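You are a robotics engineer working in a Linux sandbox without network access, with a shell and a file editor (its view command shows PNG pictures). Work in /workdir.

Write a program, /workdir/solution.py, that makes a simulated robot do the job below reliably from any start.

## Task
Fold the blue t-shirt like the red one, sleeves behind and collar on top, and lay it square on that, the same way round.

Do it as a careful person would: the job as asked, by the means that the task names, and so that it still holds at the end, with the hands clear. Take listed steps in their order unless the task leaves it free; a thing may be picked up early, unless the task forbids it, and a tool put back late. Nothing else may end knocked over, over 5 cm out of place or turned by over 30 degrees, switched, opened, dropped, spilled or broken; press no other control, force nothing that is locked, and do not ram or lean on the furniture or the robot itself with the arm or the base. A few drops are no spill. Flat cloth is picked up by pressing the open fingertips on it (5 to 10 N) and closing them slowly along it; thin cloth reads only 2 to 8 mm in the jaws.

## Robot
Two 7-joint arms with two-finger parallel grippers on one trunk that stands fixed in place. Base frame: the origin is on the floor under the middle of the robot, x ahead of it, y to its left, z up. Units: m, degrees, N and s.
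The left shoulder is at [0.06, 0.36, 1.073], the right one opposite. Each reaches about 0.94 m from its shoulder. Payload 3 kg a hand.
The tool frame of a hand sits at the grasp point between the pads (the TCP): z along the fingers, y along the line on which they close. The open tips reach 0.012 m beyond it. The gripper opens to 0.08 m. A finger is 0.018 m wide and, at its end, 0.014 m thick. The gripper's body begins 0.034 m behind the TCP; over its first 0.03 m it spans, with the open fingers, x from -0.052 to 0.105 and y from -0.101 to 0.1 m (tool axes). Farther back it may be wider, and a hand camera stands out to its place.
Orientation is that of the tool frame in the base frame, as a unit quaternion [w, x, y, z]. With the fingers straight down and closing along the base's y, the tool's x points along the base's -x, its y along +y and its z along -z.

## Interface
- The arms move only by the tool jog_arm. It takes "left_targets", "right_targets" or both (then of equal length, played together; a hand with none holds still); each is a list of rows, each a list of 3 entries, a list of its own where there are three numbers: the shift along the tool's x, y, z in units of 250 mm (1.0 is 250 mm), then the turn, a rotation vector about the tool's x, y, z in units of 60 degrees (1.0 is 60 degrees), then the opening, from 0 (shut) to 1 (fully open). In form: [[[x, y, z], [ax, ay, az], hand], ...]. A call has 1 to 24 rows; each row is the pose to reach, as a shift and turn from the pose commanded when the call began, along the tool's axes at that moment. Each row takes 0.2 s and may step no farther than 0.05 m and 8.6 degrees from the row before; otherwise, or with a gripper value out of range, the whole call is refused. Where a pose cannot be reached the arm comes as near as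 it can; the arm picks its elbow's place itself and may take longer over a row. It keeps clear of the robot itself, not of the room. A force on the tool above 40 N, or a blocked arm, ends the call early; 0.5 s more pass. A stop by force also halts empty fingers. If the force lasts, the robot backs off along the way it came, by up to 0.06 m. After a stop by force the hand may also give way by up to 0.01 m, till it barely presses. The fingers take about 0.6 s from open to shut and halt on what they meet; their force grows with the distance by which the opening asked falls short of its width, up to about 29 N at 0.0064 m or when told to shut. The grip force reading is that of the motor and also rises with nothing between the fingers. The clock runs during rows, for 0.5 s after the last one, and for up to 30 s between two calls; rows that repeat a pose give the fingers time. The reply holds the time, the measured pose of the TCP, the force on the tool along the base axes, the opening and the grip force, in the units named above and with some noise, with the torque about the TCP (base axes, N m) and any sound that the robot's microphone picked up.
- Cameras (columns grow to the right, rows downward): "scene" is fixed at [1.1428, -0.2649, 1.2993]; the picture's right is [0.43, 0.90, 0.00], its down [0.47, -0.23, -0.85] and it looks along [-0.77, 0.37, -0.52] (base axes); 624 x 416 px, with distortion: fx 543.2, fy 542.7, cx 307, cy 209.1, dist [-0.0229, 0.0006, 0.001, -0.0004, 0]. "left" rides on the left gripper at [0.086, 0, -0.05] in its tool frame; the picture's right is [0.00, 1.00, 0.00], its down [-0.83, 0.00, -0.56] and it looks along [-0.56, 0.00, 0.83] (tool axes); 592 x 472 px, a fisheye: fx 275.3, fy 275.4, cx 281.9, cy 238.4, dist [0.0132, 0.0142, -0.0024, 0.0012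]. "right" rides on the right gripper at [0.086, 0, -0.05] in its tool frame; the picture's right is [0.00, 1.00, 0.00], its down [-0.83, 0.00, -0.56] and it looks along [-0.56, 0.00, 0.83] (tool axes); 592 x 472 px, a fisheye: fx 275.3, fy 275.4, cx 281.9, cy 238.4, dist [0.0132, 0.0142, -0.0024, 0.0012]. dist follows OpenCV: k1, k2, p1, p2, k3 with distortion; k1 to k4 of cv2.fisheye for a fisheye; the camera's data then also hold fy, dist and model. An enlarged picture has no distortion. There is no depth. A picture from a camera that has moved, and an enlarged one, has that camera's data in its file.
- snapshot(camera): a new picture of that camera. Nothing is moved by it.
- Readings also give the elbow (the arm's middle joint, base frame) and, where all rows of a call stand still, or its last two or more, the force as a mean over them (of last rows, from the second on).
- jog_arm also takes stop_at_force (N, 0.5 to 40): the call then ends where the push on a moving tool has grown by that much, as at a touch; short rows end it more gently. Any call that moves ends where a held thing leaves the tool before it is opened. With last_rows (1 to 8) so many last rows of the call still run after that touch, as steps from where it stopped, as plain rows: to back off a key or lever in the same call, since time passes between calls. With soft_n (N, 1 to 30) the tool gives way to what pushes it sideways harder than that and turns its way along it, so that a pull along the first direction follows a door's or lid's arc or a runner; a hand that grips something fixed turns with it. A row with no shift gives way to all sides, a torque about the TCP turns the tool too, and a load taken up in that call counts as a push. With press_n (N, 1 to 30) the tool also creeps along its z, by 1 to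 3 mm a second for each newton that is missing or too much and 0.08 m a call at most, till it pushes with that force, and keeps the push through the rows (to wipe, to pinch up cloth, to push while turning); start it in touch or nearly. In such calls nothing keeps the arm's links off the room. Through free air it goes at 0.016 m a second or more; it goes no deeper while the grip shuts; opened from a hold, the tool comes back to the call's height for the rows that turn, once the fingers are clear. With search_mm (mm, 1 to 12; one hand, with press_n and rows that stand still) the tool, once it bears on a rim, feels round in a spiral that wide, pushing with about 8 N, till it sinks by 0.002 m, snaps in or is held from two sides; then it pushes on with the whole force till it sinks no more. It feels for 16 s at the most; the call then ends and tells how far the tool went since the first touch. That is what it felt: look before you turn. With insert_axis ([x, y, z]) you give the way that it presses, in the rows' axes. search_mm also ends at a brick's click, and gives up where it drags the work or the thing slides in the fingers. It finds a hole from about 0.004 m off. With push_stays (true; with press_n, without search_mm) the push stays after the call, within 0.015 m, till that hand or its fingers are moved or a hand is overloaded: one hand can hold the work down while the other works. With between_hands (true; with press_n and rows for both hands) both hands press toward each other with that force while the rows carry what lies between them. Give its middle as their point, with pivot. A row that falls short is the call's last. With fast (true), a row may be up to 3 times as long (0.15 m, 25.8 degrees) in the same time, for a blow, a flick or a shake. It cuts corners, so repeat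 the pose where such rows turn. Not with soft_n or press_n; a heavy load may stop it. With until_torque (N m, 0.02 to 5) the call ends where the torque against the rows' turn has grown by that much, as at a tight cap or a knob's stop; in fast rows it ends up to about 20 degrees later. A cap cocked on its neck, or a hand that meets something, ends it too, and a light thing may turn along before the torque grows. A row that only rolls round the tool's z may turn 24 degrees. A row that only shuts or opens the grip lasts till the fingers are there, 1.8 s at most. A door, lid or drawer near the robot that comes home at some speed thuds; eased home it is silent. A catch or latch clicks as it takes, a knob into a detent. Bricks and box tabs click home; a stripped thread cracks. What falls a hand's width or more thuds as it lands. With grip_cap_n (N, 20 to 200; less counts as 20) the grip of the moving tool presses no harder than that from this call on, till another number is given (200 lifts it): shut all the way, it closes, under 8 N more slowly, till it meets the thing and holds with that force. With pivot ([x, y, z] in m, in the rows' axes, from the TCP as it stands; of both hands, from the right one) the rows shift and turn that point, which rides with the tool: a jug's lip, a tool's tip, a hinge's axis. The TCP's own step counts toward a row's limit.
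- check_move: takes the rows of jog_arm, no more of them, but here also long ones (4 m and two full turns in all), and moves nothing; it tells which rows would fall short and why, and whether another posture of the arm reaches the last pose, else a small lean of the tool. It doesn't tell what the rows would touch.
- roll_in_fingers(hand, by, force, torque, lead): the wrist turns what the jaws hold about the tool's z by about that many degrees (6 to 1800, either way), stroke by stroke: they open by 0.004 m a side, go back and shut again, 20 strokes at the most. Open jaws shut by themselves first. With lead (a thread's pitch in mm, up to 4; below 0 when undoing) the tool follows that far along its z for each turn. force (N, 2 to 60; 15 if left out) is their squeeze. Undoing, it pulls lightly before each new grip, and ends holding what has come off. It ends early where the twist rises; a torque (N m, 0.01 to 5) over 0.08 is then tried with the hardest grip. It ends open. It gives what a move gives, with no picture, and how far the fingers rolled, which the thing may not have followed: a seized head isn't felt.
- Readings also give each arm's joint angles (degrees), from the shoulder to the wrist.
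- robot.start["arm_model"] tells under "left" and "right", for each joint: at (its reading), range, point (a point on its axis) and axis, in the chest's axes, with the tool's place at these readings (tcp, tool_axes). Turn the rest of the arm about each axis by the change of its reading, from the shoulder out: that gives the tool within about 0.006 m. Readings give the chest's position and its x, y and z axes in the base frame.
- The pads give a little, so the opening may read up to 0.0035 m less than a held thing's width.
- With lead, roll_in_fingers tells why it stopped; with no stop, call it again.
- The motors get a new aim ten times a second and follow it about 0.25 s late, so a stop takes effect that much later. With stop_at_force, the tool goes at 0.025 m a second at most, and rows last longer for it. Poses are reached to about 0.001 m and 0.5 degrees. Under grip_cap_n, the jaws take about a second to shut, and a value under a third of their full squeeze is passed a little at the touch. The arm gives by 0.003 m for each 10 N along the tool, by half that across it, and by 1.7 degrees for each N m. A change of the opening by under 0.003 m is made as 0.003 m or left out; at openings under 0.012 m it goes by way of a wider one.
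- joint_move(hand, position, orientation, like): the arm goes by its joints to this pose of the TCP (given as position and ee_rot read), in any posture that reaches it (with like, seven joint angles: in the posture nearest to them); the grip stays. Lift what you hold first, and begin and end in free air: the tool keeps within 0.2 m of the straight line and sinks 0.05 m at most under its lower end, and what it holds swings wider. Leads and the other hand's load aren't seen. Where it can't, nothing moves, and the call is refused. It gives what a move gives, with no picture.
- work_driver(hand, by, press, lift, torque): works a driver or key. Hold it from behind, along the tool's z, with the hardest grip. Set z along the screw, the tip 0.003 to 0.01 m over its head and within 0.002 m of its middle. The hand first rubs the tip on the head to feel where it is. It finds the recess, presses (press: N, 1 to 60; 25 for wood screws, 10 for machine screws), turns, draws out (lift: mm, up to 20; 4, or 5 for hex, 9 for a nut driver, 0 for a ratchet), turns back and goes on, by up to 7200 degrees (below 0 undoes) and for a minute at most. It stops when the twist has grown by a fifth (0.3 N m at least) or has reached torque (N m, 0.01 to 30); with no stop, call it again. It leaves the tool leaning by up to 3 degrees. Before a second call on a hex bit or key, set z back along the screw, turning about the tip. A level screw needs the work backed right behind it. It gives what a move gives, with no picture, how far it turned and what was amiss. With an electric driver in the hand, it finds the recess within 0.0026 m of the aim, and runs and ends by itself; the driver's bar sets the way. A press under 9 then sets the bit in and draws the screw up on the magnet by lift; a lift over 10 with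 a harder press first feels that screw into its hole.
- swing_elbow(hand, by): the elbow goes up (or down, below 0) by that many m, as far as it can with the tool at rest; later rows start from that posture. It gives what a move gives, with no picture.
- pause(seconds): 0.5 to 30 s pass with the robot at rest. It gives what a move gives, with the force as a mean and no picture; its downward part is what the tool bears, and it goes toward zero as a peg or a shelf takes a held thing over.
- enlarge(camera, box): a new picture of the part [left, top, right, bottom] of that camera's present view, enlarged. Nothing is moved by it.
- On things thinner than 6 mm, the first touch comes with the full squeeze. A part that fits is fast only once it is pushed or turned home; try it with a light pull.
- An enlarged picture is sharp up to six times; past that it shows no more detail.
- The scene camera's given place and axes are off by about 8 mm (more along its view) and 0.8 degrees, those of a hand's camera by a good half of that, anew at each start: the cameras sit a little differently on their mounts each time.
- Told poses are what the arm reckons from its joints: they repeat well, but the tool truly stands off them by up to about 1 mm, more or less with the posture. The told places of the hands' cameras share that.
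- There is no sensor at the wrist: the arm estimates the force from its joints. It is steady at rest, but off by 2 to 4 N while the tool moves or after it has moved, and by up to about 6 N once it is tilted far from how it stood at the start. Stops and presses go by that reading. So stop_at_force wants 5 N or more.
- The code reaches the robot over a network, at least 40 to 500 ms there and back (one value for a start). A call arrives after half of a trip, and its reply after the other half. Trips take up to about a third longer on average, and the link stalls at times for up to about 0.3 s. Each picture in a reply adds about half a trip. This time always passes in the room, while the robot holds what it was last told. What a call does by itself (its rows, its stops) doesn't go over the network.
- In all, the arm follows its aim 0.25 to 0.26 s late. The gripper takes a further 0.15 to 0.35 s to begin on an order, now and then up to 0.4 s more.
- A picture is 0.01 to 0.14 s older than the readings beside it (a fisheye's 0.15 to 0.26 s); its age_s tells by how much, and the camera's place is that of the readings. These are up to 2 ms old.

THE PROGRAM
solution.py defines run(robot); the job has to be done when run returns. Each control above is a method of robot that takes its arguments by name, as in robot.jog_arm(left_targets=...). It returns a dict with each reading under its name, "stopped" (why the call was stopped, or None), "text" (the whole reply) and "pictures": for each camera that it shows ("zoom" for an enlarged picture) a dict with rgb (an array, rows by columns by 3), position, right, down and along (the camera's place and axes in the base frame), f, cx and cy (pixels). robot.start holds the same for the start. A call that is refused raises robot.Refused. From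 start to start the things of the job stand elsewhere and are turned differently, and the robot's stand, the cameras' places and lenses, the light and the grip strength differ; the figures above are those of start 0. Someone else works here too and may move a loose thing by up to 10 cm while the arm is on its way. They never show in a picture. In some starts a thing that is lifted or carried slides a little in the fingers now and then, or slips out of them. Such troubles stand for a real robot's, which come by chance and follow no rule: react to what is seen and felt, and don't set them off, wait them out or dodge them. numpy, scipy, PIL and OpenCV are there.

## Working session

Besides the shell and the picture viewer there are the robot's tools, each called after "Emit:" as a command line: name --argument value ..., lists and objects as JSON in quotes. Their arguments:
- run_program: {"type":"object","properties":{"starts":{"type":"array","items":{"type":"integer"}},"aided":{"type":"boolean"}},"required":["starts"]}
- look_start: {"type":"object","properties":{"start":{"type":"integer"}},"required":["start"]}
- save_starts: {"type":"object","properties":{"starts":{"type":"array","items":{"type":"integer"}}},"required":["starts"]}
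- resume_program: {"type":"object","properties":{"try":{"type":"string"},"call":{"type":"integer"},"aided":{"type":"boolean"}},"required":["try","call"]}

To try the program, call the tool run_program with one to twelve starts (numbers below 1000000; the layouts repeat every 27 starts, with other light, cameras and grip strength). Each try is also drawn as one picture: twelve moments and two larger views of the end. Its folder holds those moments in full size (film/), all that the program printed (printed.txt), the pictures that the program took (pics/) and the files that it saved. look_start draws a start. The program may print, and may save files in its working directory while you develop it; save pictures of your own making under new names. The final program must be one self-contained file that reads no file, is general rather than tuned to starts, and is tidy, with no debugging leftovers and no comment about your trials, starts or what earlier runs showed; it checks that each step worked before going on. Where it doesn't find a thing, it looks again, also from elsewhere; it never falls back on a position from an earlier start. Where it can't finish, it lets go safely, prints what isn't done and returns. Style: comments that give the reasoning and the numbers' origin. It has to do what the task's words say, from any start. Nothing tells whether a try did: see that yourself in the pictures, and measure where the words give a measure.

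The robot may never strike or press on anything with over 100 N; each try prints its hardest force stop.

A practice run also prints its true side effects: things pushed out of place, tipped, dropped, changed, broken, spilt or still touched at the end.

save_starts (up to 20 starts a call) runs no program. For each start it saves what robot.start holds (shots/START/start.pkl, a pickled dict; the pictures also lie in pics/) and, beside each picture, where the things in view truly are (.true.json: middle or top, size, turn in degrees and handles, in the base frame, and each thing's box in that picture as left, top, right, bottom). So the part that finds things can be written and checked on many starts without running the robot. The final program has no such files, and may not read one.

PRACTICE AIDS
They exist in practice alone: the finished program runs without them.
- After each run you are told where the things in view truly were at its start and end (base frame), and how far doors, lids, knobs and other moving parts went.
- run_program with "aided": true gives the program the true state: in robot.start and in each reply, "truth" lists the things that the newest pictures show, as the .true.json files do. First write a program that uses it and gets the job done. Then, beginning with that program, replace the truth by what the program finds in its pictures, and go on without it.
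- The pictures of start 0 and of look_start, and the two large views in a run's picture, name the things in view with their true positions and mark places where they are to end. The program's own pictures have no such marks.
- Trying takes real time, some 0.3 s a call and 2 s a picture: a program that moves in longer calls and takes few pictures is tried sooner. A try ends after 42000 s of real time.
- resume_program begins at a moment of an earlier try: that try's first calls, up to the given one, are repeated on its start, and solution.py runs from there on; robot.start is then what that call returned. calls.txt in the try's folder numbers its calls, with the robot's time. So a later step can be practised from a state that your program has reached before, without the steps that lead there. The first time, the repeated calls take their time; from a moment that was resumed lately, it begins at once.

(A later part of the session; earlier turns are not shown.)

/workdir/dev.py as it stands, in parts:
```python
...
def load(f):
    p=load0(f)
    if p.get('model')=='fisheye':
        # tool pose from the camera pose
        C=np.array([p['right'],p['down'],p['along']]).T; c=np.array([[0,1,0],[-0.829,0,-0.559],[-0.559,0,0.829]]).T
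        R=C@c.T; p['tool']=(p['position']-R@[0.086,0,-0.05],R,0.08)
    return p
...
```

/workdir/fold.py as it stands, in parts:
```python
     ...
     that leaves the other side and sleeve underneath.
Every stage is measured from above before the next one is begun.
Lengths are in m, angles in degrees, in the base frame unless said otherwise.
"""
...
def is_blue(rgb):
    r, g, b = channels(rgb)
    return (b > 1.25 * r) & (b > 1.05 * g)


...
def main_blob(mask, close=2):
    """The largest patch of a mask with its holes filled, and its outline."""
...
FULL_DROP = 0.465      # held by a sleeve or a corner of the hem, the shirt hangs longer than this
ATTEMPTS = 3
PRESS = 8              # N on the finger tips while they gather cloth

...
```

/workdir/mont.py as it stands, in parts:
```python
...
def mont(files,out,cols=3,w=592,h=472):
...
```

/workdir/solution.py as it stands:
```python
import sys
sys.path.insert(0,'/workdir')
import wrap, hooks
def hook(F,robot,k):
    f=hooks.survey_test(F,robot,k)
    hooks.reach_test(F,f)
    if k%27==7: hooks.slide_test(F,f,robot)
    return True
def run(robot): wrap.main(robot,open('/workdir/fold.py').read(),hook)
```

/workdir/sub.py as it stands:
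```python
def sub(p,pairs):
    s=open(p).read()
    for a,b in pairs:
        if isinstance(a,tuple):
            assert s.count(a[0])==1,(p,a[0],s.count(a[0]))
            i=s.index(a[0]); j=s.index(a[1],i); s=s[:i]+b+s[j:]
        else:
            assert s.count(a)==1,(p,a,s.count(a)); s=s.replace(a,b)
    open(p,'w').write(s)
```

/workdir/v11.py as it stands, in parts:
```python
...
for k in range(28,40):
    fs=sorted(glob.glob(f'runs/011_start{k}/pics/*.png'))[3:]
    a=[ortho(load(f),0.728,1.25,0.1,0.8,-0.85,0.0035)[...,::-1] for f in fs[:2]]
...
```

```bash
cd /workdir; python3 - <<'E'
from sub import sub
sub('src/e_steps.py',[("ATTEMPTS = 3\n","ATTEMPTS = 6           # after a mishap the shirt is spread anew, and not every spreading comes out flat\n")])
sub('src/a_head.py',[("""Every stage is measured from above before the next one is begun.
""","""Every stage is measured from above before the next one is begun. A pile that stands
too far off for both hands is slid nearer for the last stage and then back to its place.
""")])
E
python3 -c "import dev"; cp fold.py solution.py; python3 -c "import solution"; cp -r src src_025
```

```text
(no output)
```

Emit:
run_program --starts '[300,301,302,303,304,305,306,307,308,309,310,311]'

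```text
start 300: the program ran to its end; ended at 190 s after 120 calls; force stops 0; side effects: none; picture: runs/025_start300/film.png
truly, at the start (base frame, m): blue t-shirt middle [0.634, -0.046, 0.752], its own corners (two of the hem, then the upper outer ends) [[0.633, -0.102, 0.733], [0.631, -0.04, 0.732], [0.704, -0.044, 0.731], [0.512, -0.035, 0.732]], the middle of its top edge [0.623, 0.011, 0.732], 22% lying open; folded red t-shirt middle [0.5, 0.188, 0.761], turned -58.0 degrees; folded white t-shirt middle [0.507, 0.189, 0.74], turned -59.0 degrees
truly, at the end (base frame, m): blue t-shirt middle [0.497, 0.184, 0.784], its own corners (two of the hem, then the upper outer ends) [[0.564, 0.266, 0.773], [0.584, 0.204, 0.773], [0.504, 0.208, 0.773], [0.536, 0.161, 0.78]], the middle of its top edge [0.59, 0.247, 0.781], 28% lying open; folded red t-shirt middle [0.5, 0.188, 0.761], turned -58.0 degrees; folded white t-shirt middle [0.507, 0.189, 0.74], turned -59.0 degrees
mounts [[-0.2, -2.6, -7.3, -0.13, -0.14, 0.28], [-2.1, 0.0, 5.7, -0.17, -0.12, -0.37]]
tips [([-0.024, 0.0, -0.497], 0.497), ([0.054, -0.033, -0.476], 0.48)]
doubled: 0.222 long, fold 0.050 below the print, collar at [0.154 0.   ]
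parcel: edges off by [ 0.002 -0.004  0.005  0.003], size by [0.002 0.006], collar by -0.002, sticks out by 0.006, fills 0.93 of its rectangle
The blue shirt lies folded on the red one.

start 301: the program ran to its end; ended at 183 s after 122 calls; force stops 0; side effects: none; picture: runs/025_start301/film.png
truly, at the start (base frame, m): blue t-shirt middle [0.556, 0.009, 0.752], its own corners (two of the hem, then the upper outer ends) [[0.535, -0.042, 0.733], [0.555, 0.016, 0.732], [0.622, -0.014, 0.731], [0.445, 0.063, 0.732]], the middle of its top edge [0.565, 0.066, 0.732], 22% lying open; folded red t-shirt middle [0.47, 0.283, 0.761], turned -15.0 degrees; folded white t-shirt middle [0.473, 0.286, 0.74], turned -16.0 degrees
truly, at the end (base frame, m): blue t-shirt middle [0.468, 0.28, 0.785], its own corners (two of the hem, then the upper outer ends) [[0.469, 0.359, 0.773], [0.522, 0.345, 0.773], [0.466, 0.311, 0.776], [0.514, 0.294, 0.786]], the middle of its top edge [0.491, 0.396, 0.771], 28% lying open; folded red t-shirt middle [0.47, 0.283, 0.761], turned -15.0 degrees; folded white t-shirt middle [0.473, 0.286, 0.74], turned -16.0 degrees
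mounts [[-5.4, -1.4, -4.2, 0.12, 0.4, 0.35], [-4.5, 0.3, 3.0, -0.26, 0.04, -0.04]]
tips [([-0.027, -0.016, -0.492], 0.493), ([0.056, -0.019, -0.47], 0.474)]
doubled: 0.232 long, fold 0.057 below the print, collar at [ 0.16  -0.007]
parcel: edges off by [ 0.004 -0.004  0.005  0.006], size by [0.001 0.011], collar by 0.006, sticks out by 0.003, fills 0.89 of its rectangle
The blue shirt lies folded on the red one.

start 302: the program ran to its end; ended at 217 s after 118 calls; force stops 0; side effects: none; picture: runs/025_start302/film.png
truly, at the start (base frame, m): blue t-shirt middle [0.446, -0.419, 0.752], its own corners (two of the hem, then the upper outer ends) [[0.39, -0.421, 0.733], [0.452, -0.415, 0.732], [0.452, -0.489, 0.731], [0.45, -0.296, 0.732]], the middle of its top edge [0.502, -0.404, 0.732], 22% lying open; folded red t-shirt middle [0.445, -0.12, 0.761], turned -99.0 degrees; folded white t-shirt middle [0.451, -0.127, 0.74], turned -100.0 degrees
truly, at the end (base frame, m): blue t-shirt middle [0.433, -0.121, 0.785], its own corners (two of the hem, then the upper outer ends) [[0.516, -0.1, 0.775], [0.512, -0.152, 0.773], [0.462, -0.102, 0.772], [0.467, -0.165, 0.786]], the middle of its top edge [0.552, -0.139, 0.773], 30% lying open; folded red t-shirt middle [0.444, -0.12, 0.761], turned -99.0 degrees; folded white t-shirt middle [0.451, -0.127, 0.74], turned -100.0 degrees
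mounts [[0.3, 0.3, 2.7, -0.31, 0.62, 0.39], [-2.0, 1.8, -4.2, 0.06, 0.12, -0.33]]
tips [([-0.012, 0.01, -0.506], 0.507), ([0.05, -0.029, -0.479], 0.482)]
doubled: 0.238 long, fold 0.061 below the print, collar at [ 0.164 -0.006]
parcel: edges off by [-0.009 -0.01   0.004  0.004], size by [0.014 0.013], collar by -0.002, sticks out by 0.007, fills 0.88 of its rectangle
The blue shirt lies folded on the red one.

start 303: the program ran to its end; ended at 197 s after 119 calls; force stops 0; side effects: none; picture: runs/025_start303/film.png
truly, at the start (base frame, m): blue t-shirt middle [0.699, -0.142, 0.752], its own corners (two of the hem, then the upper outer ends) [[0.68, -0.194, 0.733], [0.697, -0.135, 0.732], [0.766, -0.161, 0.731], [0.585, -0.093, 0.731]], the middle of its top edge [0.705, -0.084, 0.732], 22% lying open; folded red t-shirt middle [0.498, 0.1, 0.761], turned -65.0 degrees; folded white t-shirt middle [0.501, 0.103, 0.74], turned -67.0 degrees
truly, at the end (base frame, m): blue t-shirt middle [0.49, 0.095, 0.784], its own corners (two of the hem, then the upper outer ends) [[0.563, 0.169, 0.773], [0.569, 0.119, 0.773], [0.5, 0.132, 0.773], [0.53, 0.068, 0.789]], the middle of its top edge [0.593, 0.149, 0.773], 28% lying open; folded red t-shirt middle [0.498, 0.1, 0.761], turned -66.0 degrees; folded white t-shirt middle [0.501, 0.103, 0.74], turned -67.0 degrees
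mounts [[-1.5, 0.1, -8.0, 0.18, -0.44, 0.32], [-4.2, -2.6, -5.7, -0.12, 0.02, -0.09]]
tips [([-0.016, -0.007, -0.499], 0.5), ([0.049, -0.026, -0.476], 0.479)]
doubled: 0.226 long, fold 0.054 below the print, collar at [0.158 0.002]
parcel: edges off by [-0.001 -0.01   0.002  0.002], size by [0.003 0.011], collar by 0.007, sticks out by 0.005, fills 0.89 of its rectangle
The blue shirt lies folded on the red one.

start 304: the program ran to its end; ended at 1077 s after 540 calls; force stops 3, the hardest at 40 N; side effects: none; picture: runs/025_start304/film.png
truly, at the start (base frame, m): blue t-shirt middle [0.717, 0.09, 0.752], its own corners (two of the hem, then the upper outer ends) [[0.67, 0.06, 0.733], [0.72, 0.096, 0.732], [0.758, 0.033, 0.731], [0.658, 0.198, 0.732]], the middle of its top edge [0.758, 0.131, 0.732], 22% lying open; folded red t-shirt middle [0.781, 0.405, 0.761], turned -97.0 degrees; folded white t-shirt middle [0.787, 0.399, 0.74], turned -98.0 degrees
truly, at the end (base frame, m): blue t-shirt middle [0.722, 0.039, 0.736], its own corners (two of the hem, then the upper outer ends) [[0.552, -0.101, 0.726], [0.799, -0.234, 0.736], [0.593, 0.049, 0.736], [0.626, 0.249, 0.734]], the middle of its top edge [0.792, 0.215, 0.743], 62% lying open
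mounts [[0.7, 1.8, -3.7, 0.07, -0.0, 0.11], [-3.3, 0.8, 0.9, 0.11, 0.53, 0.31]]
tips [([0.028, -0.001, -0.496], 0.497), ([0.059, -0.03, -0.475], 0.48)]
doubled: 0.225 long, fold 0.049 below the print, collar at [0.153 0.   ]
parcel: edges off by [-0.007 -0.006 -0.015  0.022], size by [-0.008  0.028], collar by 0.002, sticks out by 0.003, fills 0.86 of its rectangle
Mishap in the step "check": the parcel is not neat.
tips [([-0.062, 0.045, -0.341], 0.35), ([0.028, 0.053, -0.335], 0.34)]
tips [([-0.037, -0.029, -0.486], 0.488), ([0.036, 0.089, -0.441], 0.451)]
tips [([-0.049, -0.007, -0.485], 0.488), ([0.086, 0.039, -0.442], 0.452)]
tips [([-0.003, -0.047, -0.485], 0.487)]
tips [([0.024, -0.044, -0.484], 0.487)]
tips [([0.028, -0.08, -0.481], 0.489), ([-0.012, 0.036, -0.47], 0.472)]
tips [([-0.065, 0.058, -0.489], 0.497), ([0.031, 0.0, -0.464], 0.465)]
the pile has been moved
Mishap in the step "halve": the front of the spread shirt does not show.
tips [([0.013, 0.038, -0.515], 0.516)]
tips [([-0.009, 0.052, -0.51], 0.513), ([0.061, -0.047, -0.489], 0.495)]
Mishap in the step "halve": the front of the spread shirt does not show.
tips [([-0.003, 0.005, -0.499], 0.499)]
tips [([0.013, -0.037, -0.509], 0.51), ([-0.002, 0.093, -0.467], 0.476)]
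tips [([0.001, 0.01, -0.501], 0.501), ([-0.051, -0.058, -0.473], 0.479)]
Mishap in the step "halve": the front of the spread shirt does not show.
tips [([-0.004, -0.025, -0.504], 0.505)]
tips [([-0.005, -0.008, -0.496], 0.496), ([0.06, -0.049, -0.473], 0.479)]
Mishap in the step "halve": an edge of the shirt is missing.
tips [([0.04, 0.021, -0.497], 0.499)]
tips [([0.059, -0.053, -0.498], 0.504)]
tips [([0.051, 0.044, -0.498], 0.503), ([-0.055, 0.083, -0.49], 0.5)]
tips [([0.046, -0.044, -0.505], 0.509)]
tips [([0.059, -0.001, -0.506], 0.509), ([0.017, 0.068, -0.486], 0.491), ([-0.052, 0.051, -0.477], 0.483)]
tips [([0.046, -0.022, -0.509], 0.511), ([-0.02, 0.07, -0.476], 0.482)]
Mishap in the step "halve": the spread shirt does not lie flat.
Not done: the blue shirt does not lie neatly folded on the red one.

start 305: the program ran to its end; ended at 241 s after 120 calls; force stops 0; side effects: none; picture: runs/025_start305/film.png
truly, at the start (base frame, m): blue t-shirt middle [0.661, 0.014, 0.752], its own corners (two of the hem, then the upper outer ends) [[0.662, -0.041, 0.733], [0.657, 0.021, 0.732], [0.73, 0.02, 0.731], [0.538, 0.02, 0.732]], the middle of its top edge [0.647, 0.071, 0.732], 22% lying open; folded red t-shirt middle [0.512, 0.266, 0.761], turned -65.0 degrees; folded white t-shirt middle [0.516, 0.269, 0.74], turned -66.0 degrees
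truly, at the end (base frame, m): blue t-shirt middle [0.502, 0.259, 0.784], its own corners (two of the hem, then the upper outer ends) [[0.569, 0.298, 0.777], [0.597, 0.276, 0.773], [0.516, 0.288, 0.773], [0.552, 0.235, 0.784]], the middle of its top edge [0.609, 0.307, 0.774], 28% lying open; folded red t-shirt middle [0.512, 0.266, 0.761], turned -65.0 degrees; folded white t-shirt middle [0.516, 0.269, 0.74], turned -66.0 degrees
mounts [[-2.6, -3.2, 8.3, -0.03, 0.13, -0.22], [2.0, -4.0, -6.0, -0.59, -0.06, -0.16]]
tips [([-0.024, -0.005, -0.497], 0.498), ([0.048, -0.03, -0.476], 0.48)]
doubled: 0.231 long, fold 0.056 below the print, collar at [ 0.159 -0.006]
parcel: edges off by [-0.009 -0.006  0.003 -0.001], size by [0.012 0.005], collar by -0.004, sticks out by 0.002, fills 0.90 of its rectangle
The blue shirt lies folded on the red one.

start 306: the program ran to its end; ended at 205 s after 125 calls; force stops 0; side effects: none; picture: runs/025_start306/film.png
truly, at the start (base frame, m): blue t-shirt middle [0.592, -0.077, 0.752], its own corners (two of the hem, then the upper outer ends) [[0.56, -0.122, 0.733], [0.593, -0.07, 0.732], [0.651, -0.115, 0.731], [0.497, 0.001, 0.732]], the middle of its top edge [0.615, -0.024, 0.732], 22% lying open; folded red t-shirt middle [0.409, 0.202, 0.761], turned -34.0 degrees; folded white t-shirt middle [0.409, 0.213, 0.74], turned -35.0 degrees
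truly, at the end (base frame, m): blue t-shirt middle [0.404, 0.195, 0.784], its own corners (two of the hem, then the upper outer ends) [[0.426, 0.283, 0.773], [0.455, 0.256, 0.773], [0.409, 0.218, 0.773], [0.454, 0.204, 0.781]], the middle of its top edge [0.466, 0.297, 0.773], 29% lying open; folded red t-shirt middle [0.409, 0.202, 0.761], turned -34.0 degrees; folded white t-shirt middle [0.409, 0.213, 0.74], turned -35.0 degrees
mounts [[0.1, 0.2, -7.3, -0.27, 0.64, -0.5], [-1.1, 0.4, 3.5, -0.31, 0.5, 0.6]]
tips [([-0.002, -0.023, -0.5], 0.501), ([0.051, -0.028, -0.469], 0.473)]
doubled: 0.232 long, fold 0.059 below the print, collar at [ 0.162 -0.003]
parcel: edges off by [ 0.001 -0.002  0.007  0.007], size by [0.006 0.009], collar by -0.000, sticks out by 0.002, fills 0.90 of its rectangle
The blue shirt lies folded on the red one.

start 307: the program ran to its end; ended at 212 s after 126 calls; force stops 0; side effects: none; picture: runs/025_start307/film.png
truly, at the start (base frame, m): blue t-shirt middle [0.634, -0.008, 0.752], its own corners (two of the hem, then the upper outer ends) [[0.609, -0.058, 0.733], [0.634, -0.001, 0.732], [0.698, -0.036, 0.731], [0.528, 0.054, 0.732]], the middle of its top edge [0.648, 0.048, 0.732], 22% lying open; folded red t-shirt middle [0.473, 0.329, 0.761], turned -49.0 degrees; folded white t-shirt middle [0.479, 0.331, 0.74], turned -50.0 degrees
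truly, at the end (base frame, m): blue t-shirt middle [0.462, 0.32, 0.784], its own corners (two of the hem, then the upper outer ends) [[0.512, 0.36, 0.773], [0.562, 0.368, 0.773], [0.457, 0.371, 0.785], [0.489, 0.32, 0.772]], the middle of its top edge [0.546, 0.404, 0.773], 29% lying open; folded red t-shirt middle [0.473, 0.329, 0.761], turned -49.0 degrees; folded white t-shirt middle [0.479, 0.331, 0.74], turned -50.0 degrees
mounts [[3.7, -4.5, -3.1, -0.51, 0.04, 0.54], [0.9, -2.8, -1.3, 0.63, 0.38, 0.27]]
tips [([-0.03, -0.012, -0.487], 0.489), ([0.057, -0.02, -0.472], 0.476)]
doubled: 0.229 long, fold 0.056 below the print, collar at [ 0.159 -0.007]
parcel: edges off by [-0.01  -0.002 -0.001  0.001], size by [0.01  0.004], collar by 0.005, sticks out by 0.004, fills 0.93 of its rectangle
The blue shirt lies folded on the red one.

start 308: the program ran to its end; ended at 210 s after 136 calls; force stops 0; side effects: none; picture: runs/025_start308/film.png
truly, at the start (base frame, m): blue t-shirt middle [0.683, -0.051, 0.752], its own corners (two of the hem, then the upper outer ends) [[0.67, -0.105, 0.733], [0.681, -0.044, 0.732], [0.752, -0.064, 0.731], [0.565, -0.014, 0.732]], the middle of its top edge [0.684, 0.007, 0.732], 22% lying open; folded red t-shirt middle [0.485, 0.229, 0.761], turned -26.0 degrees; folded white t-shirt middle [0.487, 0.237, 0.74], turned -27.0 degrees
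truly, at the end (base frame, m): blue t-shirt middle [0.481, 0.217, 0.784], its own corners (two of the hem, then the upper outer ends) [[0.499, 0.305, 0.773], [0.522, 0.274, 0.774], [0.481, 0.237, 0.773], [0.534, 0.233, 0.79]], the middle of its top edge [0.53, 0.327, 0.773], 29% lying open; folded red t-shirt middle [0.485, 0.229, 0.761], turned -26.0 degrees; folded white t-shirt middle [0.487, 0.237, 0.74], turned -27.0 degrees
mounts [[-0.3, -3.3, -8.3, -0.04, -0.14, 0.1], [1.5, -1.2, 10.8, -0.29, 0.7, -0.39]]
tips [([0.034, -0.01, -0.497], 0.498)]
tips [([0.034, 0.006, -0.497], 0.499), ([0.061, 0.023, -0.475], 0.479)]
doubled: 0.234 long, fold 0.059 below the print, collar at [ 0.162 -0.006]
parcel: edges off by [-0.008  0.001  0.005  0.003], size by [0.013 0.002], collar by -0.002, sticks out by 0.006, fills 0.91 of its rectangle
The blue shirt lies folded on the red one.

start 309: the program ran to its end; ended at 181 s after 122 calls; force stops 0; side effects: none; picture: runs/025_start309/film.png
truly, at the start (base frame, m): blue t-shirt middle [0.719, -0.076, 0.752], its own corners (two of the hem, then the upper outer ends) [[0.683, -0.119, 0.733], [0.72, -0.069, 0.732], [0.774, -0.119, 0.731], [0.63, 0.009, 0.732]], the middle of its top edge [0.745, -0.025, 0.732], 22% lying open; folded red t-shirt middle [0.563, 0.093, 0.761], turned -46.0 degrees; folded white t-shirt middle [0.568, 0.097, 0.74], turned -47.0 degrees
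truly, at the end (base frame, m): blue t-shirt middle [0.558, 0.083, 0.785], its own corners (two of the hem, then the upper outer ends) [[0.597, 0.168, 0.773], [0.637, 0.123, 0.773], [0.564, 0.121, 0.772], [0.606, 0.075, 0.784]], the middle of its top edge [0.639, 0.172, 0.773], 30% lying open; folded red t-shirt middle [0.563, 0.093, 0.761], turned -46.0 degrees; folded white t-shirt middle [0.568, 0.097, 0.74], turned -47.0 degrees
mounts [[-3.4, 0.3, 0.1, -0.25, -0.01, -0.55], [0.9, 3.8, 0.7, 0.12, -0.02, -0.51]]
tips [([-0.001, -0.02, -0.5], 0.5), ([0.062, -0.024, -0.472], 0.477)]
doubled: 0.235 long, fold 0.060 below the print, collar at [ 0.163 -0.001]
parcel: edges off by [-0.005 -0.01   0.005  0.003], size by [0.009 0.014], collar by 0.005, sticks out by 0.004, fills 0.91 of its rectangle
The blue shirt lies folded on the red one.

start 310: the program ran to its end; ended at 206 s after 119 calls; force stops 0; side effects: none; picture: runs/025_start310/film.png
truly, at the start (base frame, m): blue t-shirt middle [0.683, 0.032, 0.752], its own corners (two of the hem, then the upper outer ends) [[0.669, -0.021, 0.733], [0.681, 0.039, 0.732], [0.752, 0.019, 0.731], [0.566, 0.071, 0.732]], the middle of its top edge [0.685, 0.09, 0.732], 22% lying open; folded red t-shirt middle [0.468, 0.246, 0.761], turned -36.0 degrees; folded white t-shirt middle [0.468, 0.257, 0.74], turned -37.0 degrees
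truly, at the end (base frame, m): blue t-shirt middle [0.464, 0.238, 0.785], its own corners (two of the hem, then the upper outer ends) [[0.495, 0.318, 0.774], [0.523, 0.297, 0.773], [0.46, 0.263, 0.773], [0.508, 0.238, 0.786]], the middle of its top edge [0.532, 0.334, 0.773], 28% lying open; folded red t-shirt middle [0.468, 0.246, 0.761], turned -36.0 degrees; folded white t-shirt middle [0.468, 0.257, 0.74], turned -37.0 degrees
mounts [[-1.8, 4.3, 0.0, -0.06, -0.35, -0.03], [-3.8, -3.8, 3.2, -0.43, 0.33, 0.14]]
tips [([-0.019, 0.0, -0.493], 0.494), ([0.056, -0.033, -0.474], 0.479)]
doubled: 0.231 long, fold 0.056 below the print, collar at [ 0.159 -0.006]
parcel: edges off by [-0.004  0.002  0.004 -0.002], size by [ 0.009 -0.004], collar by -0.005, sticks out by 0.007, fills 0.92 of its rectangle
The blue shirt lies folded on the red one.

start 311: the program ran to its end; ended at 760 s after 501 calls; force stops 0; side effects: none; picture: runs/025_start311/film.png
truly, at the start (base frame, m): blue t-shirt middle [0.673, -0.081, 0.752], its own corners (two of the hem, then the upper outer ends) [[0.66, -0.135, 0.733], [0.67, -0.074, 0.732], [0.742, -0.093, 0.731], [0.554, -0.047, 0.732]], the middle of its top edge [0.672, -0.023, 0.732], 22% lying open; folded red t-shirt middle [0.442, 0.159, 0.761], turned -20.0 degrees; folded white t-shirt middle [0.446, 0.163, 0.74], turned -22.0 degrees
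truly, at the end (base frame, m): blue t-shirt middle [0.44, 0.152, 0.783], its own corners (two of the hem, then the upper outer ends) [[0.441, 0.26, 0.773], [0.474, 0.208, 0.773], [0.426, 0.182, 0.773], [0.488, 0.166, 0.785]], the middle of its top edge [0.479, 0.265, 0.773], 30% lying open; folded red t-shirt middle [0.442, 0.159, 0.761], turned -20.0 degrees; folded white t-shirt middle [0.446, 0.163, 0.74], turned -22.0 degrees
mounts [[-1.7, -0.6, 1.5, -0.04, 0.07, -0.13], [0.3, -0.2, 3.9, 0.11, 0.35, -0.38]]
tips [([-0.004, -0.019, -0.503], 0.504), ([0.031, -0.032, -0.475], 0.477)]
doubled: 0.246 long, fold 0.070 below the print, collar at [ 0.173 -0.006]
Mishap in the step "stack": the doubled shirt is askew.
tips [([0.047, -0.092, -0.461], 0.472), ([-0.028, -0.008, -0.432], 0.433), ([0.012, -0.012, -0.428], 0.428)]
tips [([0.095, -0.036, -0.458], 0.469), ([-0.017, -0.022, -0.431], 0.432), ([0.02, -0.008, -0.431], 0.431)]
tips [([-0.026, 0.013, -0.433], 0.433)]
tips [([-0.045, -0.079, -0.461], 0.469), ([-0.024, 0.0, -0.437], 0.437), ([0.025, 0.011, -0.316], 0.317)]
tips [([0.055, 0.077, -0.461], 0.47)]
tips [([0.089, 0.015, -0.463], 0.471), ([0.006, -0.034, -0.441], 0.443), ([0.031, 0.002, -0.431], 0.432)]
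tips [([0.052, 0.022, -0.427], 0.431), ([-0.014, -0.024, -0.421], 0.422)]
tips [([0.055, 0.032, -0.426], 0.431), ([-0.015, -0.024, -0.422], 0.423)]
tips [([0.053, 0.033, -0.427], 0.432), ([-0.015, -0.02, -0.424], 0.425)]
tips [([0.039, -0.005, -0.428], 0.43), ([-0.039, -0.032, -0.233], 0.238)]
tips [([-0.025, 0.016, -0.46], 0.461), ([0.022, 0.006, -0.445], 0.445)]
Mishap in the step "halve": the spread shirt does not lie flat.
tips [([-0.003, -0.047, -0.472], 0.474)]
tips [([0.021, -0.033, -0.472], 0.474), ([0.078, 0.029, -0.426], 0.434)]
tips [([-0.036, -0.036, -0.479], 0.482)]
tips [([-0.049, 0.005, -0.478], 0.481)]
tips [([0.004, -0.024, -0.471], 0.472)]
tips [([-0.007, -0.007, -0.476], 0.476)]
tips [([0.01, -0.022, -0.472], 0.472), ([-0.039, 0.065, -0.438], 0.444)]
Mishap in the step "halve": the spread shirt does not lie flat.
tips [([-0.043, -0.035, -0.514], 0.517), ([0.022, 0.032, -0.485], 0.486)]
Mishap in the step "halve": the front of the spread shirt does not show.
tips [([0.002, -0.025, -0.509], 0.51), ([-0.028, 0.057, -0.479], 0.483)]
doubled: 0.236 long, fold 0.055 below the print, collar at [0.158 0.006]
parcel: edges off by [-0.003 -0.009  0.007  0.002], size by [0.01  0.011], collar by 0.005, sticks out by 0.002, fills 0.89 of its rectangle
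The blue shirt lies folded on the red one.
```

```bash
cd /workdir; cp solution.py good_025.py; ls runs/025_start300 runs/025_start300/film; ls runs/025_start300/pics | tail -4; cat tv.py | head -40; cat mont.py
```

```text
runs/025_start300:
calls.txt
film
film.png
pics
printed.txt
solution.py

runs/025_start300/film:
00_0s.png
01_1s.png
02_22s.png
03_34s.png
04_59s.png
05_70s.png
06_89s.png
07_101s.png
08_122s.png
09_144s.png
10_171s.png
11_190s.png
136_right.json
136_right.png
144_left.json
144_left.png
"""top views of the looks: python3 tv.py run stage"""
from dev import *
import sys
def views(run,stage,half=0.3,step=0.0015):
    ims=[]
    for d in sorted(glob.glob(f'runs/{run}_*')):
        if not os.path.exists(d+'/snaps.pkl'): continue
        L=pickle.load(open(d+'/snaps.pkl','rb')); st=pickle.load(open(d+'/state.pkl','rb')); P=st['planner']
        if stage=='spread': X=[x for x in L if x[1].startswith('halve>look>')]; fr=st['places'][0].moved(-0.1); z=0.733
        else:
            X=[x for x in L if x[1].startswith('stack>look>') or x[1].startswith('inspect')]
            on=lambda x:[t for t in x[2]['truth'] if 'blue' in t['name']][0]['centre'][2]>0.765
            if stage=='half': X=[x for x in X if not on(x)]; fr=st['places'][1].moved(0.1); z=0.738
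            else: X=[x for x in X if on(x)]; fr=P.pile.frame; z=0.788; half=0.17; step=0.00085
        for x in X:
            p=load(d+'/'+x[0]); p.pop('tool'); v=F.TopView(p,fr,z,half,step)
            t=[t for t in x[2]['truth'] if 'blue' in t['name']][0]
            ims.append(show(v,[(rect(P.pile._replace(half=np.array([0.1145,0.0945]))),(0,255,255))],[(np.array(c[:2]),(0,255,0)) for c in t['own_corners']+[t['neck']]],f"{d.split('start')[1]} top {t['top_z']} open {t['lies_open']}"))
    return ims
if __name__=='__main__':
    ims=sum([views(sys.argv[1],s) for s in sys.argv[2:]],[])
    n=4 if len(ims)<=12 else 6; w=400 if n==4 else 320
    mont.mont(ims,'tmp/a.jpg',n,w,w)
import cv2,numpy as np,sys,glob,os
def mont(files,out,cols=3,w=592,h=472):
    ims=[]
    for f in files:
        a=cv2.imread(f) if isinstance(f,str) else f
        s=min(w/a.shape[1],h/a.shape[0]); a=cv2.resize(a,None,fx=s,fy=s,interpolation=cv2.INTER_AREA if s<1 else cv2.INTER_CUBIC)
        c=np.zeros((h,w,3),'u1'); c[:a.shape[0],:a.shape[1]]=a[:h,:w]
        if isinstance(f,str): cv2.putText(c,f.split('/')[1][:12]+' '+os.path.basename(f)[:-4],(4,14),0,0.45,(0,255,255),1)
        ims.append(c)
    while len(ims)%cols: ims.append(ims[0]*0)
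    cv2.imwrite(out,np.vstack([np.hstack(ims[i:i+cols]) for i in range(0,len(ims),cols)]),[cv2.IMWRITE_JPEG_QUALITY,90])
if __name__=='__main__':
    cols,w,h=map(int,sys.argv[1:4])
    mont(sys.argv[4:],'tmp/a.jpg',cols,w,h)
```

```bash
cd /workdir; cat > fin.py <<'E'
"""final look of each unaided try: python3 fin.py run"""
from dev import *
import sys
ims=[]
for d in sorted(glob.glob(f'runs/{sys.argv[1]}_*')):
    f=sorted(glob.glob(d+'/pics/*.png'))[-1]
    a=cv2.imread(f); p=load(f)
    m=F.is_blue(p['rgb'])
    try:
        b,_=F.main_blob(m); y,x=np.argwhere(b).mean(0).astype(int)
    except Exception: y,x=236,296
    y=np.clip(y,120,472-120); x=np.clip(x,120,592-120)
    a=cv2.resize(a[y-120:y+120,x-120:x+120],(400,400),interpolation=cv2.INTER_CUBIC)
    cv2.putText(a,d.split('start')[1],(3,14),0,0.5,(0,255,255),1); ims.append(a)
mont.mont(ims,'tmp/a.jpg',4,400,400)
E
python3 fin.py 025
```

```text
(no output)
```

View /workdir/tmp/a.jpg

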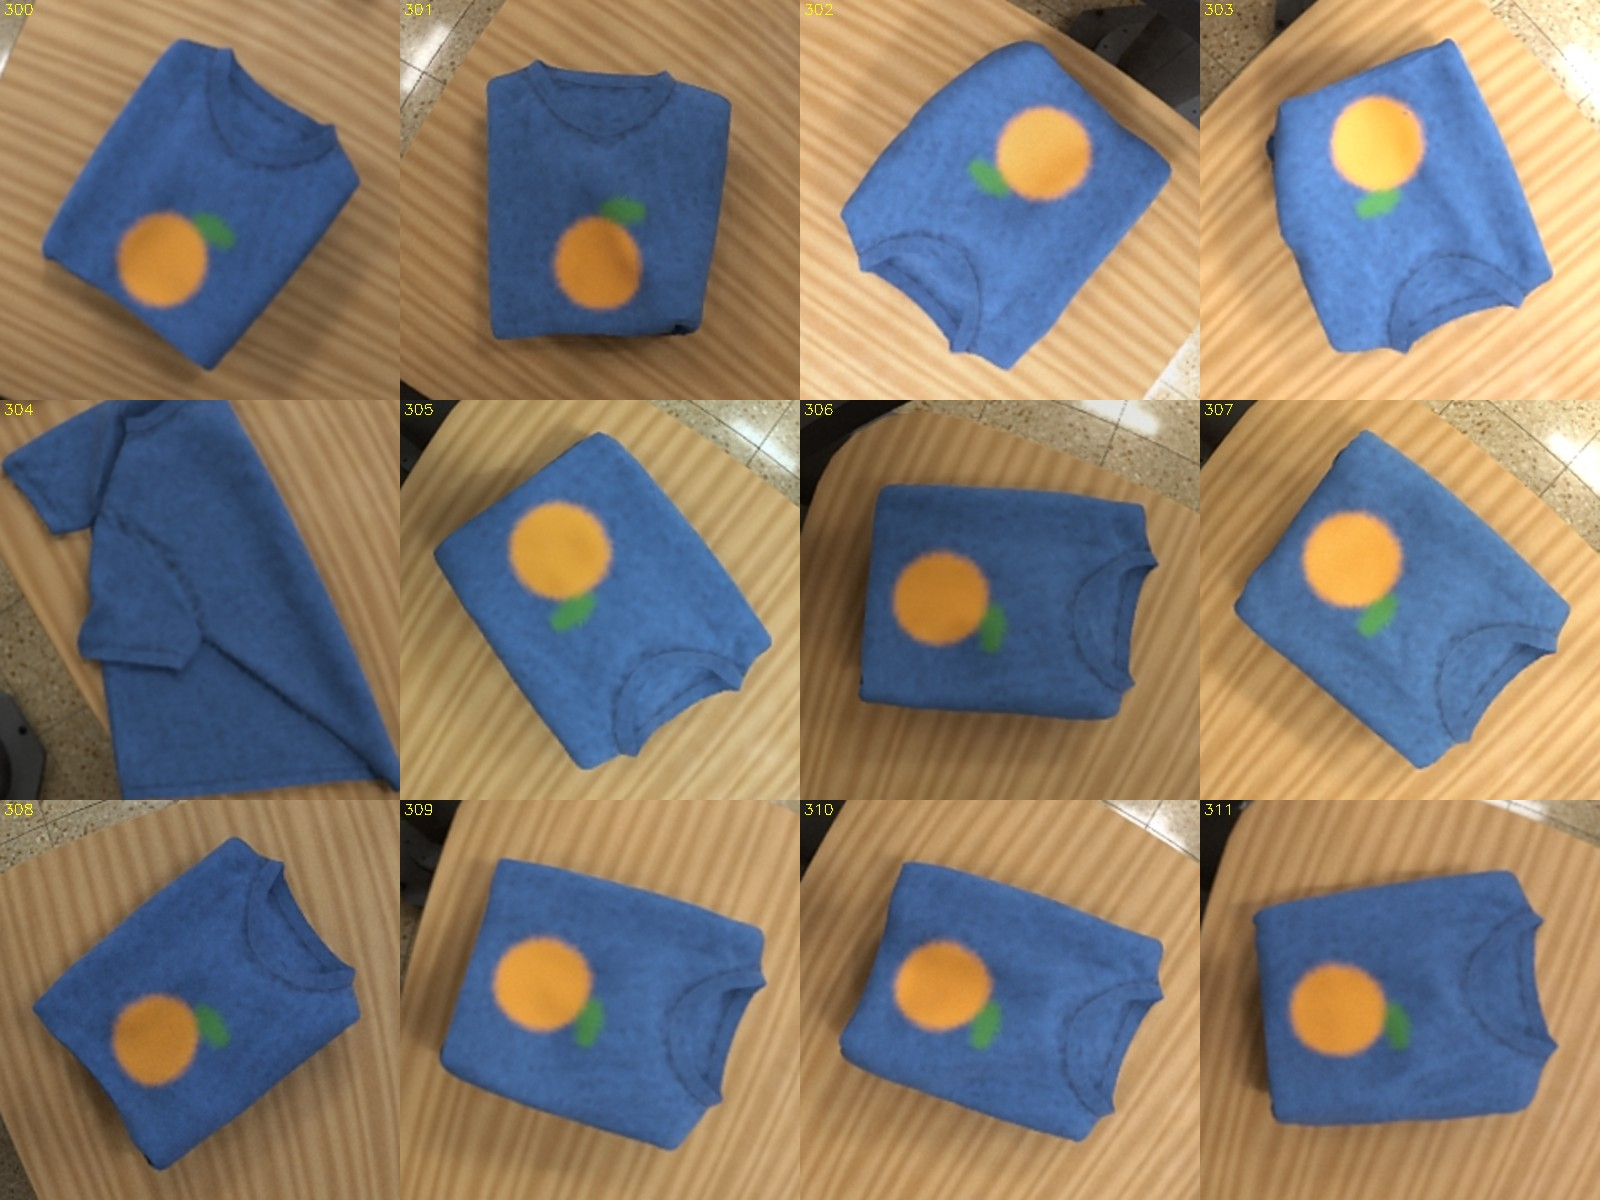

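```bash
cd /workdir; head -12 runs/025_start304/calls.txt | cut -c1-200; grep -n "force" runs/025_start304/calls.txt | grep -v press_n | cut -c1-250 | head; ls runs/025_start304/pics/*.png | wc -l;  ls runs/025_start304/pics/*.png | xargs -n1 basename | tr '\n' ' ' | sed 's/.png//g; s/_left/l/g; s/_right/r/g'
```

```text
1 0.3 s snapshot
2 1.0 s snapshot
3 1.8 s snapshot
4 2.7 s snapshot
5 3.5 s snapshot
6 4.3 s snapshot
7 7.3 s jog_arm
8 8.8 s pause
9 9.3 s snapshot
10 10.1 s snapshot
11 12.0 s jog_arm
12 13.5 s pause
144
000l 000r 000_scene 001_scene 002l 003r 004_scene 005l 006r 010l 011r 014l 016r 020l 021r 025l 026r 030l 031r 034l 035r 045l 057l 062l 074r 077r 079r 081r 096l 099r 105l 106r 121l 125r 133l 139l 140r 148l 149r 157l 165l 173l 177l 185l 204r 207r 209r 211r 224l 226l 228l 230l 234l 236l 238l 240l 243l 245l 247l 250l 253l 255l 257l 259l 272r 275r 277r 279r 287r 290r 292r 294r 306l 309l 312l 321l 325l 335r 337r 339r 341r 344r 346r 348r 350r 362l 365l 373r 378l 387r 389r 391r 393r 397r 399r 401r 403r 406r 408r 410r 412r 424l 427l 435r 439l 449r 451r 453r 455r 458r 460r 462r 464r 476l 479l 488r 499r 503r 513l 515l 517l 519l 522l 524l 526l 528l 531l 533l 535l 537l 546l 548l 550l 552l 555l 557l 559l 561l 569l 571l 573l 575l 587l 590l 
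```

```bash
cd /workdir; P=runs/025_start304/pics; python3 mont.py 4 444 354 $P/125_right.png $P/133_left.png $P/139_left.png $P/148_left.png $P/149_right.png $P/157_left.png $P/165_left.png $P/173_left.png $P/177_left.png $P/325_left.png $P/378_left.png $P/439_left.png $P/499_right.png $P/503_right.png $P/590_left.png $P/306_left.png
```

```text
(no output)
```

View /workdir/tmp/a.jpg

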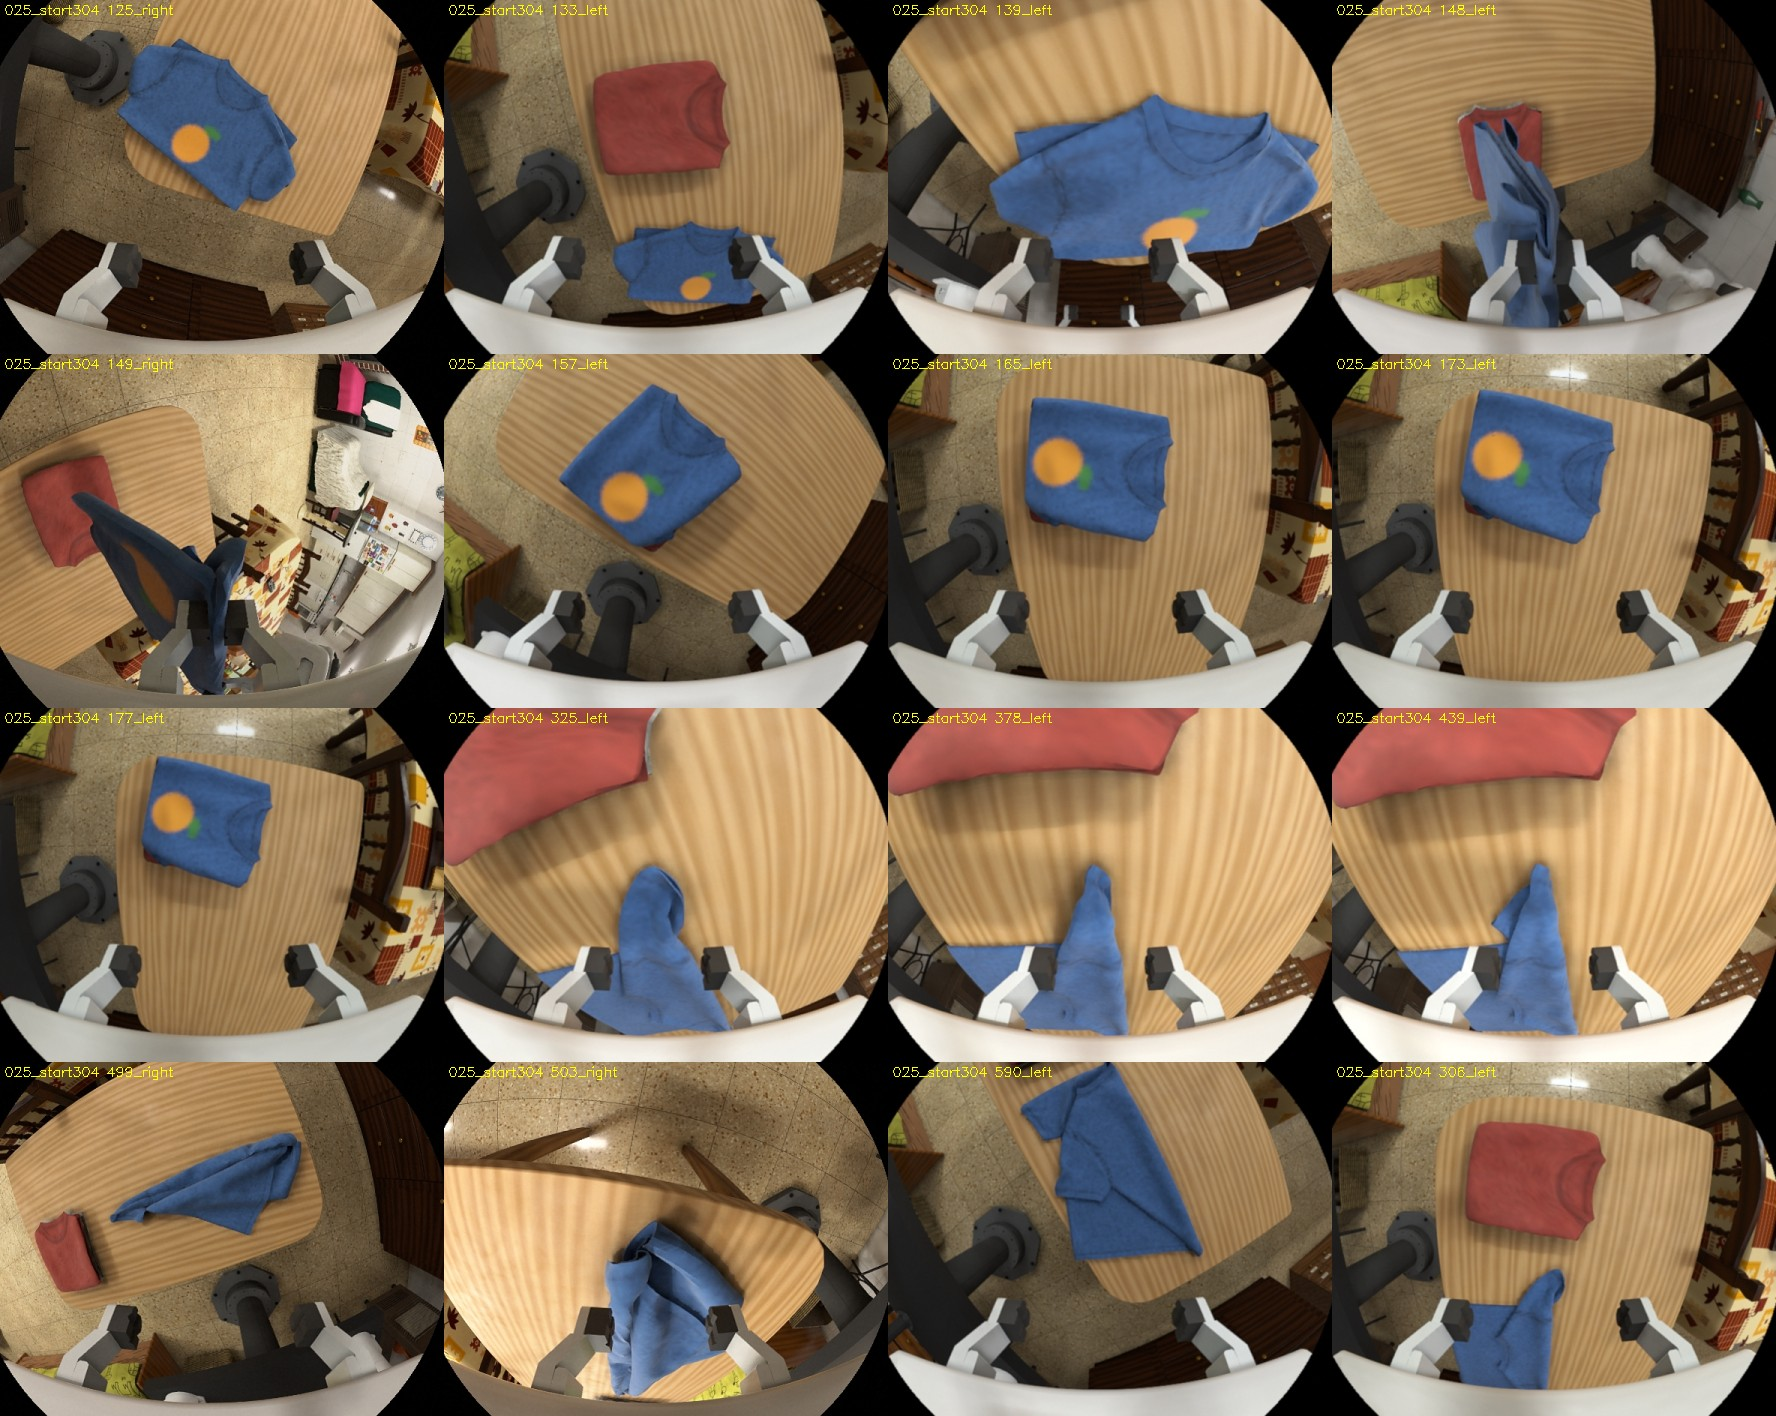

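```bash
cd /workdir; P=runs/025_start304/pics; Q=runs/025_start311/pics; ls $Q/*.png | xargs -n1 basename | tr '\n' ' ' | sed 's/.png//g; s/_left/l/g; s/_right/r/g'; python3 mont.py 4 444 354 $P/099_right.png $P/312_left.png $P/365_left.png $P/427_left.png $P/479_left.png $P/321_left.png $P/373_right.png $P/435_right.png
```

```text
000l 000r 000_scene 001_scene 002l 003r 004_scene 005l 006r 009l 010r 014l 015r 018l 019r 023l 024r 027l 028r 031l 032r 041l 052r 057l 069r 071r 073r 075r 090l 093r 099l 100r 115l 119r 128r 132l 144r 146r 148r 150r 153r 155r 158r 160r 163r 165r 167r 170r 178r 180r 182r 184r 193r 195r 198r 200r 203r 205r 207r 209r 224l 226l 228l 230l 238l 240l 242l 244l 252l 254l 256l 258l 272r 274r 276r 278r 291l 293l 295l 297l 309l 312r 320r 324l 334r 336r 338r 340r 344r 346r 348r 350r 353r 355r 357r 359r 362r 364r 367r 369r 382l 384l 386l 388l 391l 393l 395l 397l 400l 402l 404l 406l 418l 421r 430r 434l 444r 446r 448r 450r 462l 465r 473r 477r 487l 489l 491l 493l 504l 508r 513l 514r 526l 530r 535l 536r 543l 544r 552l 
```

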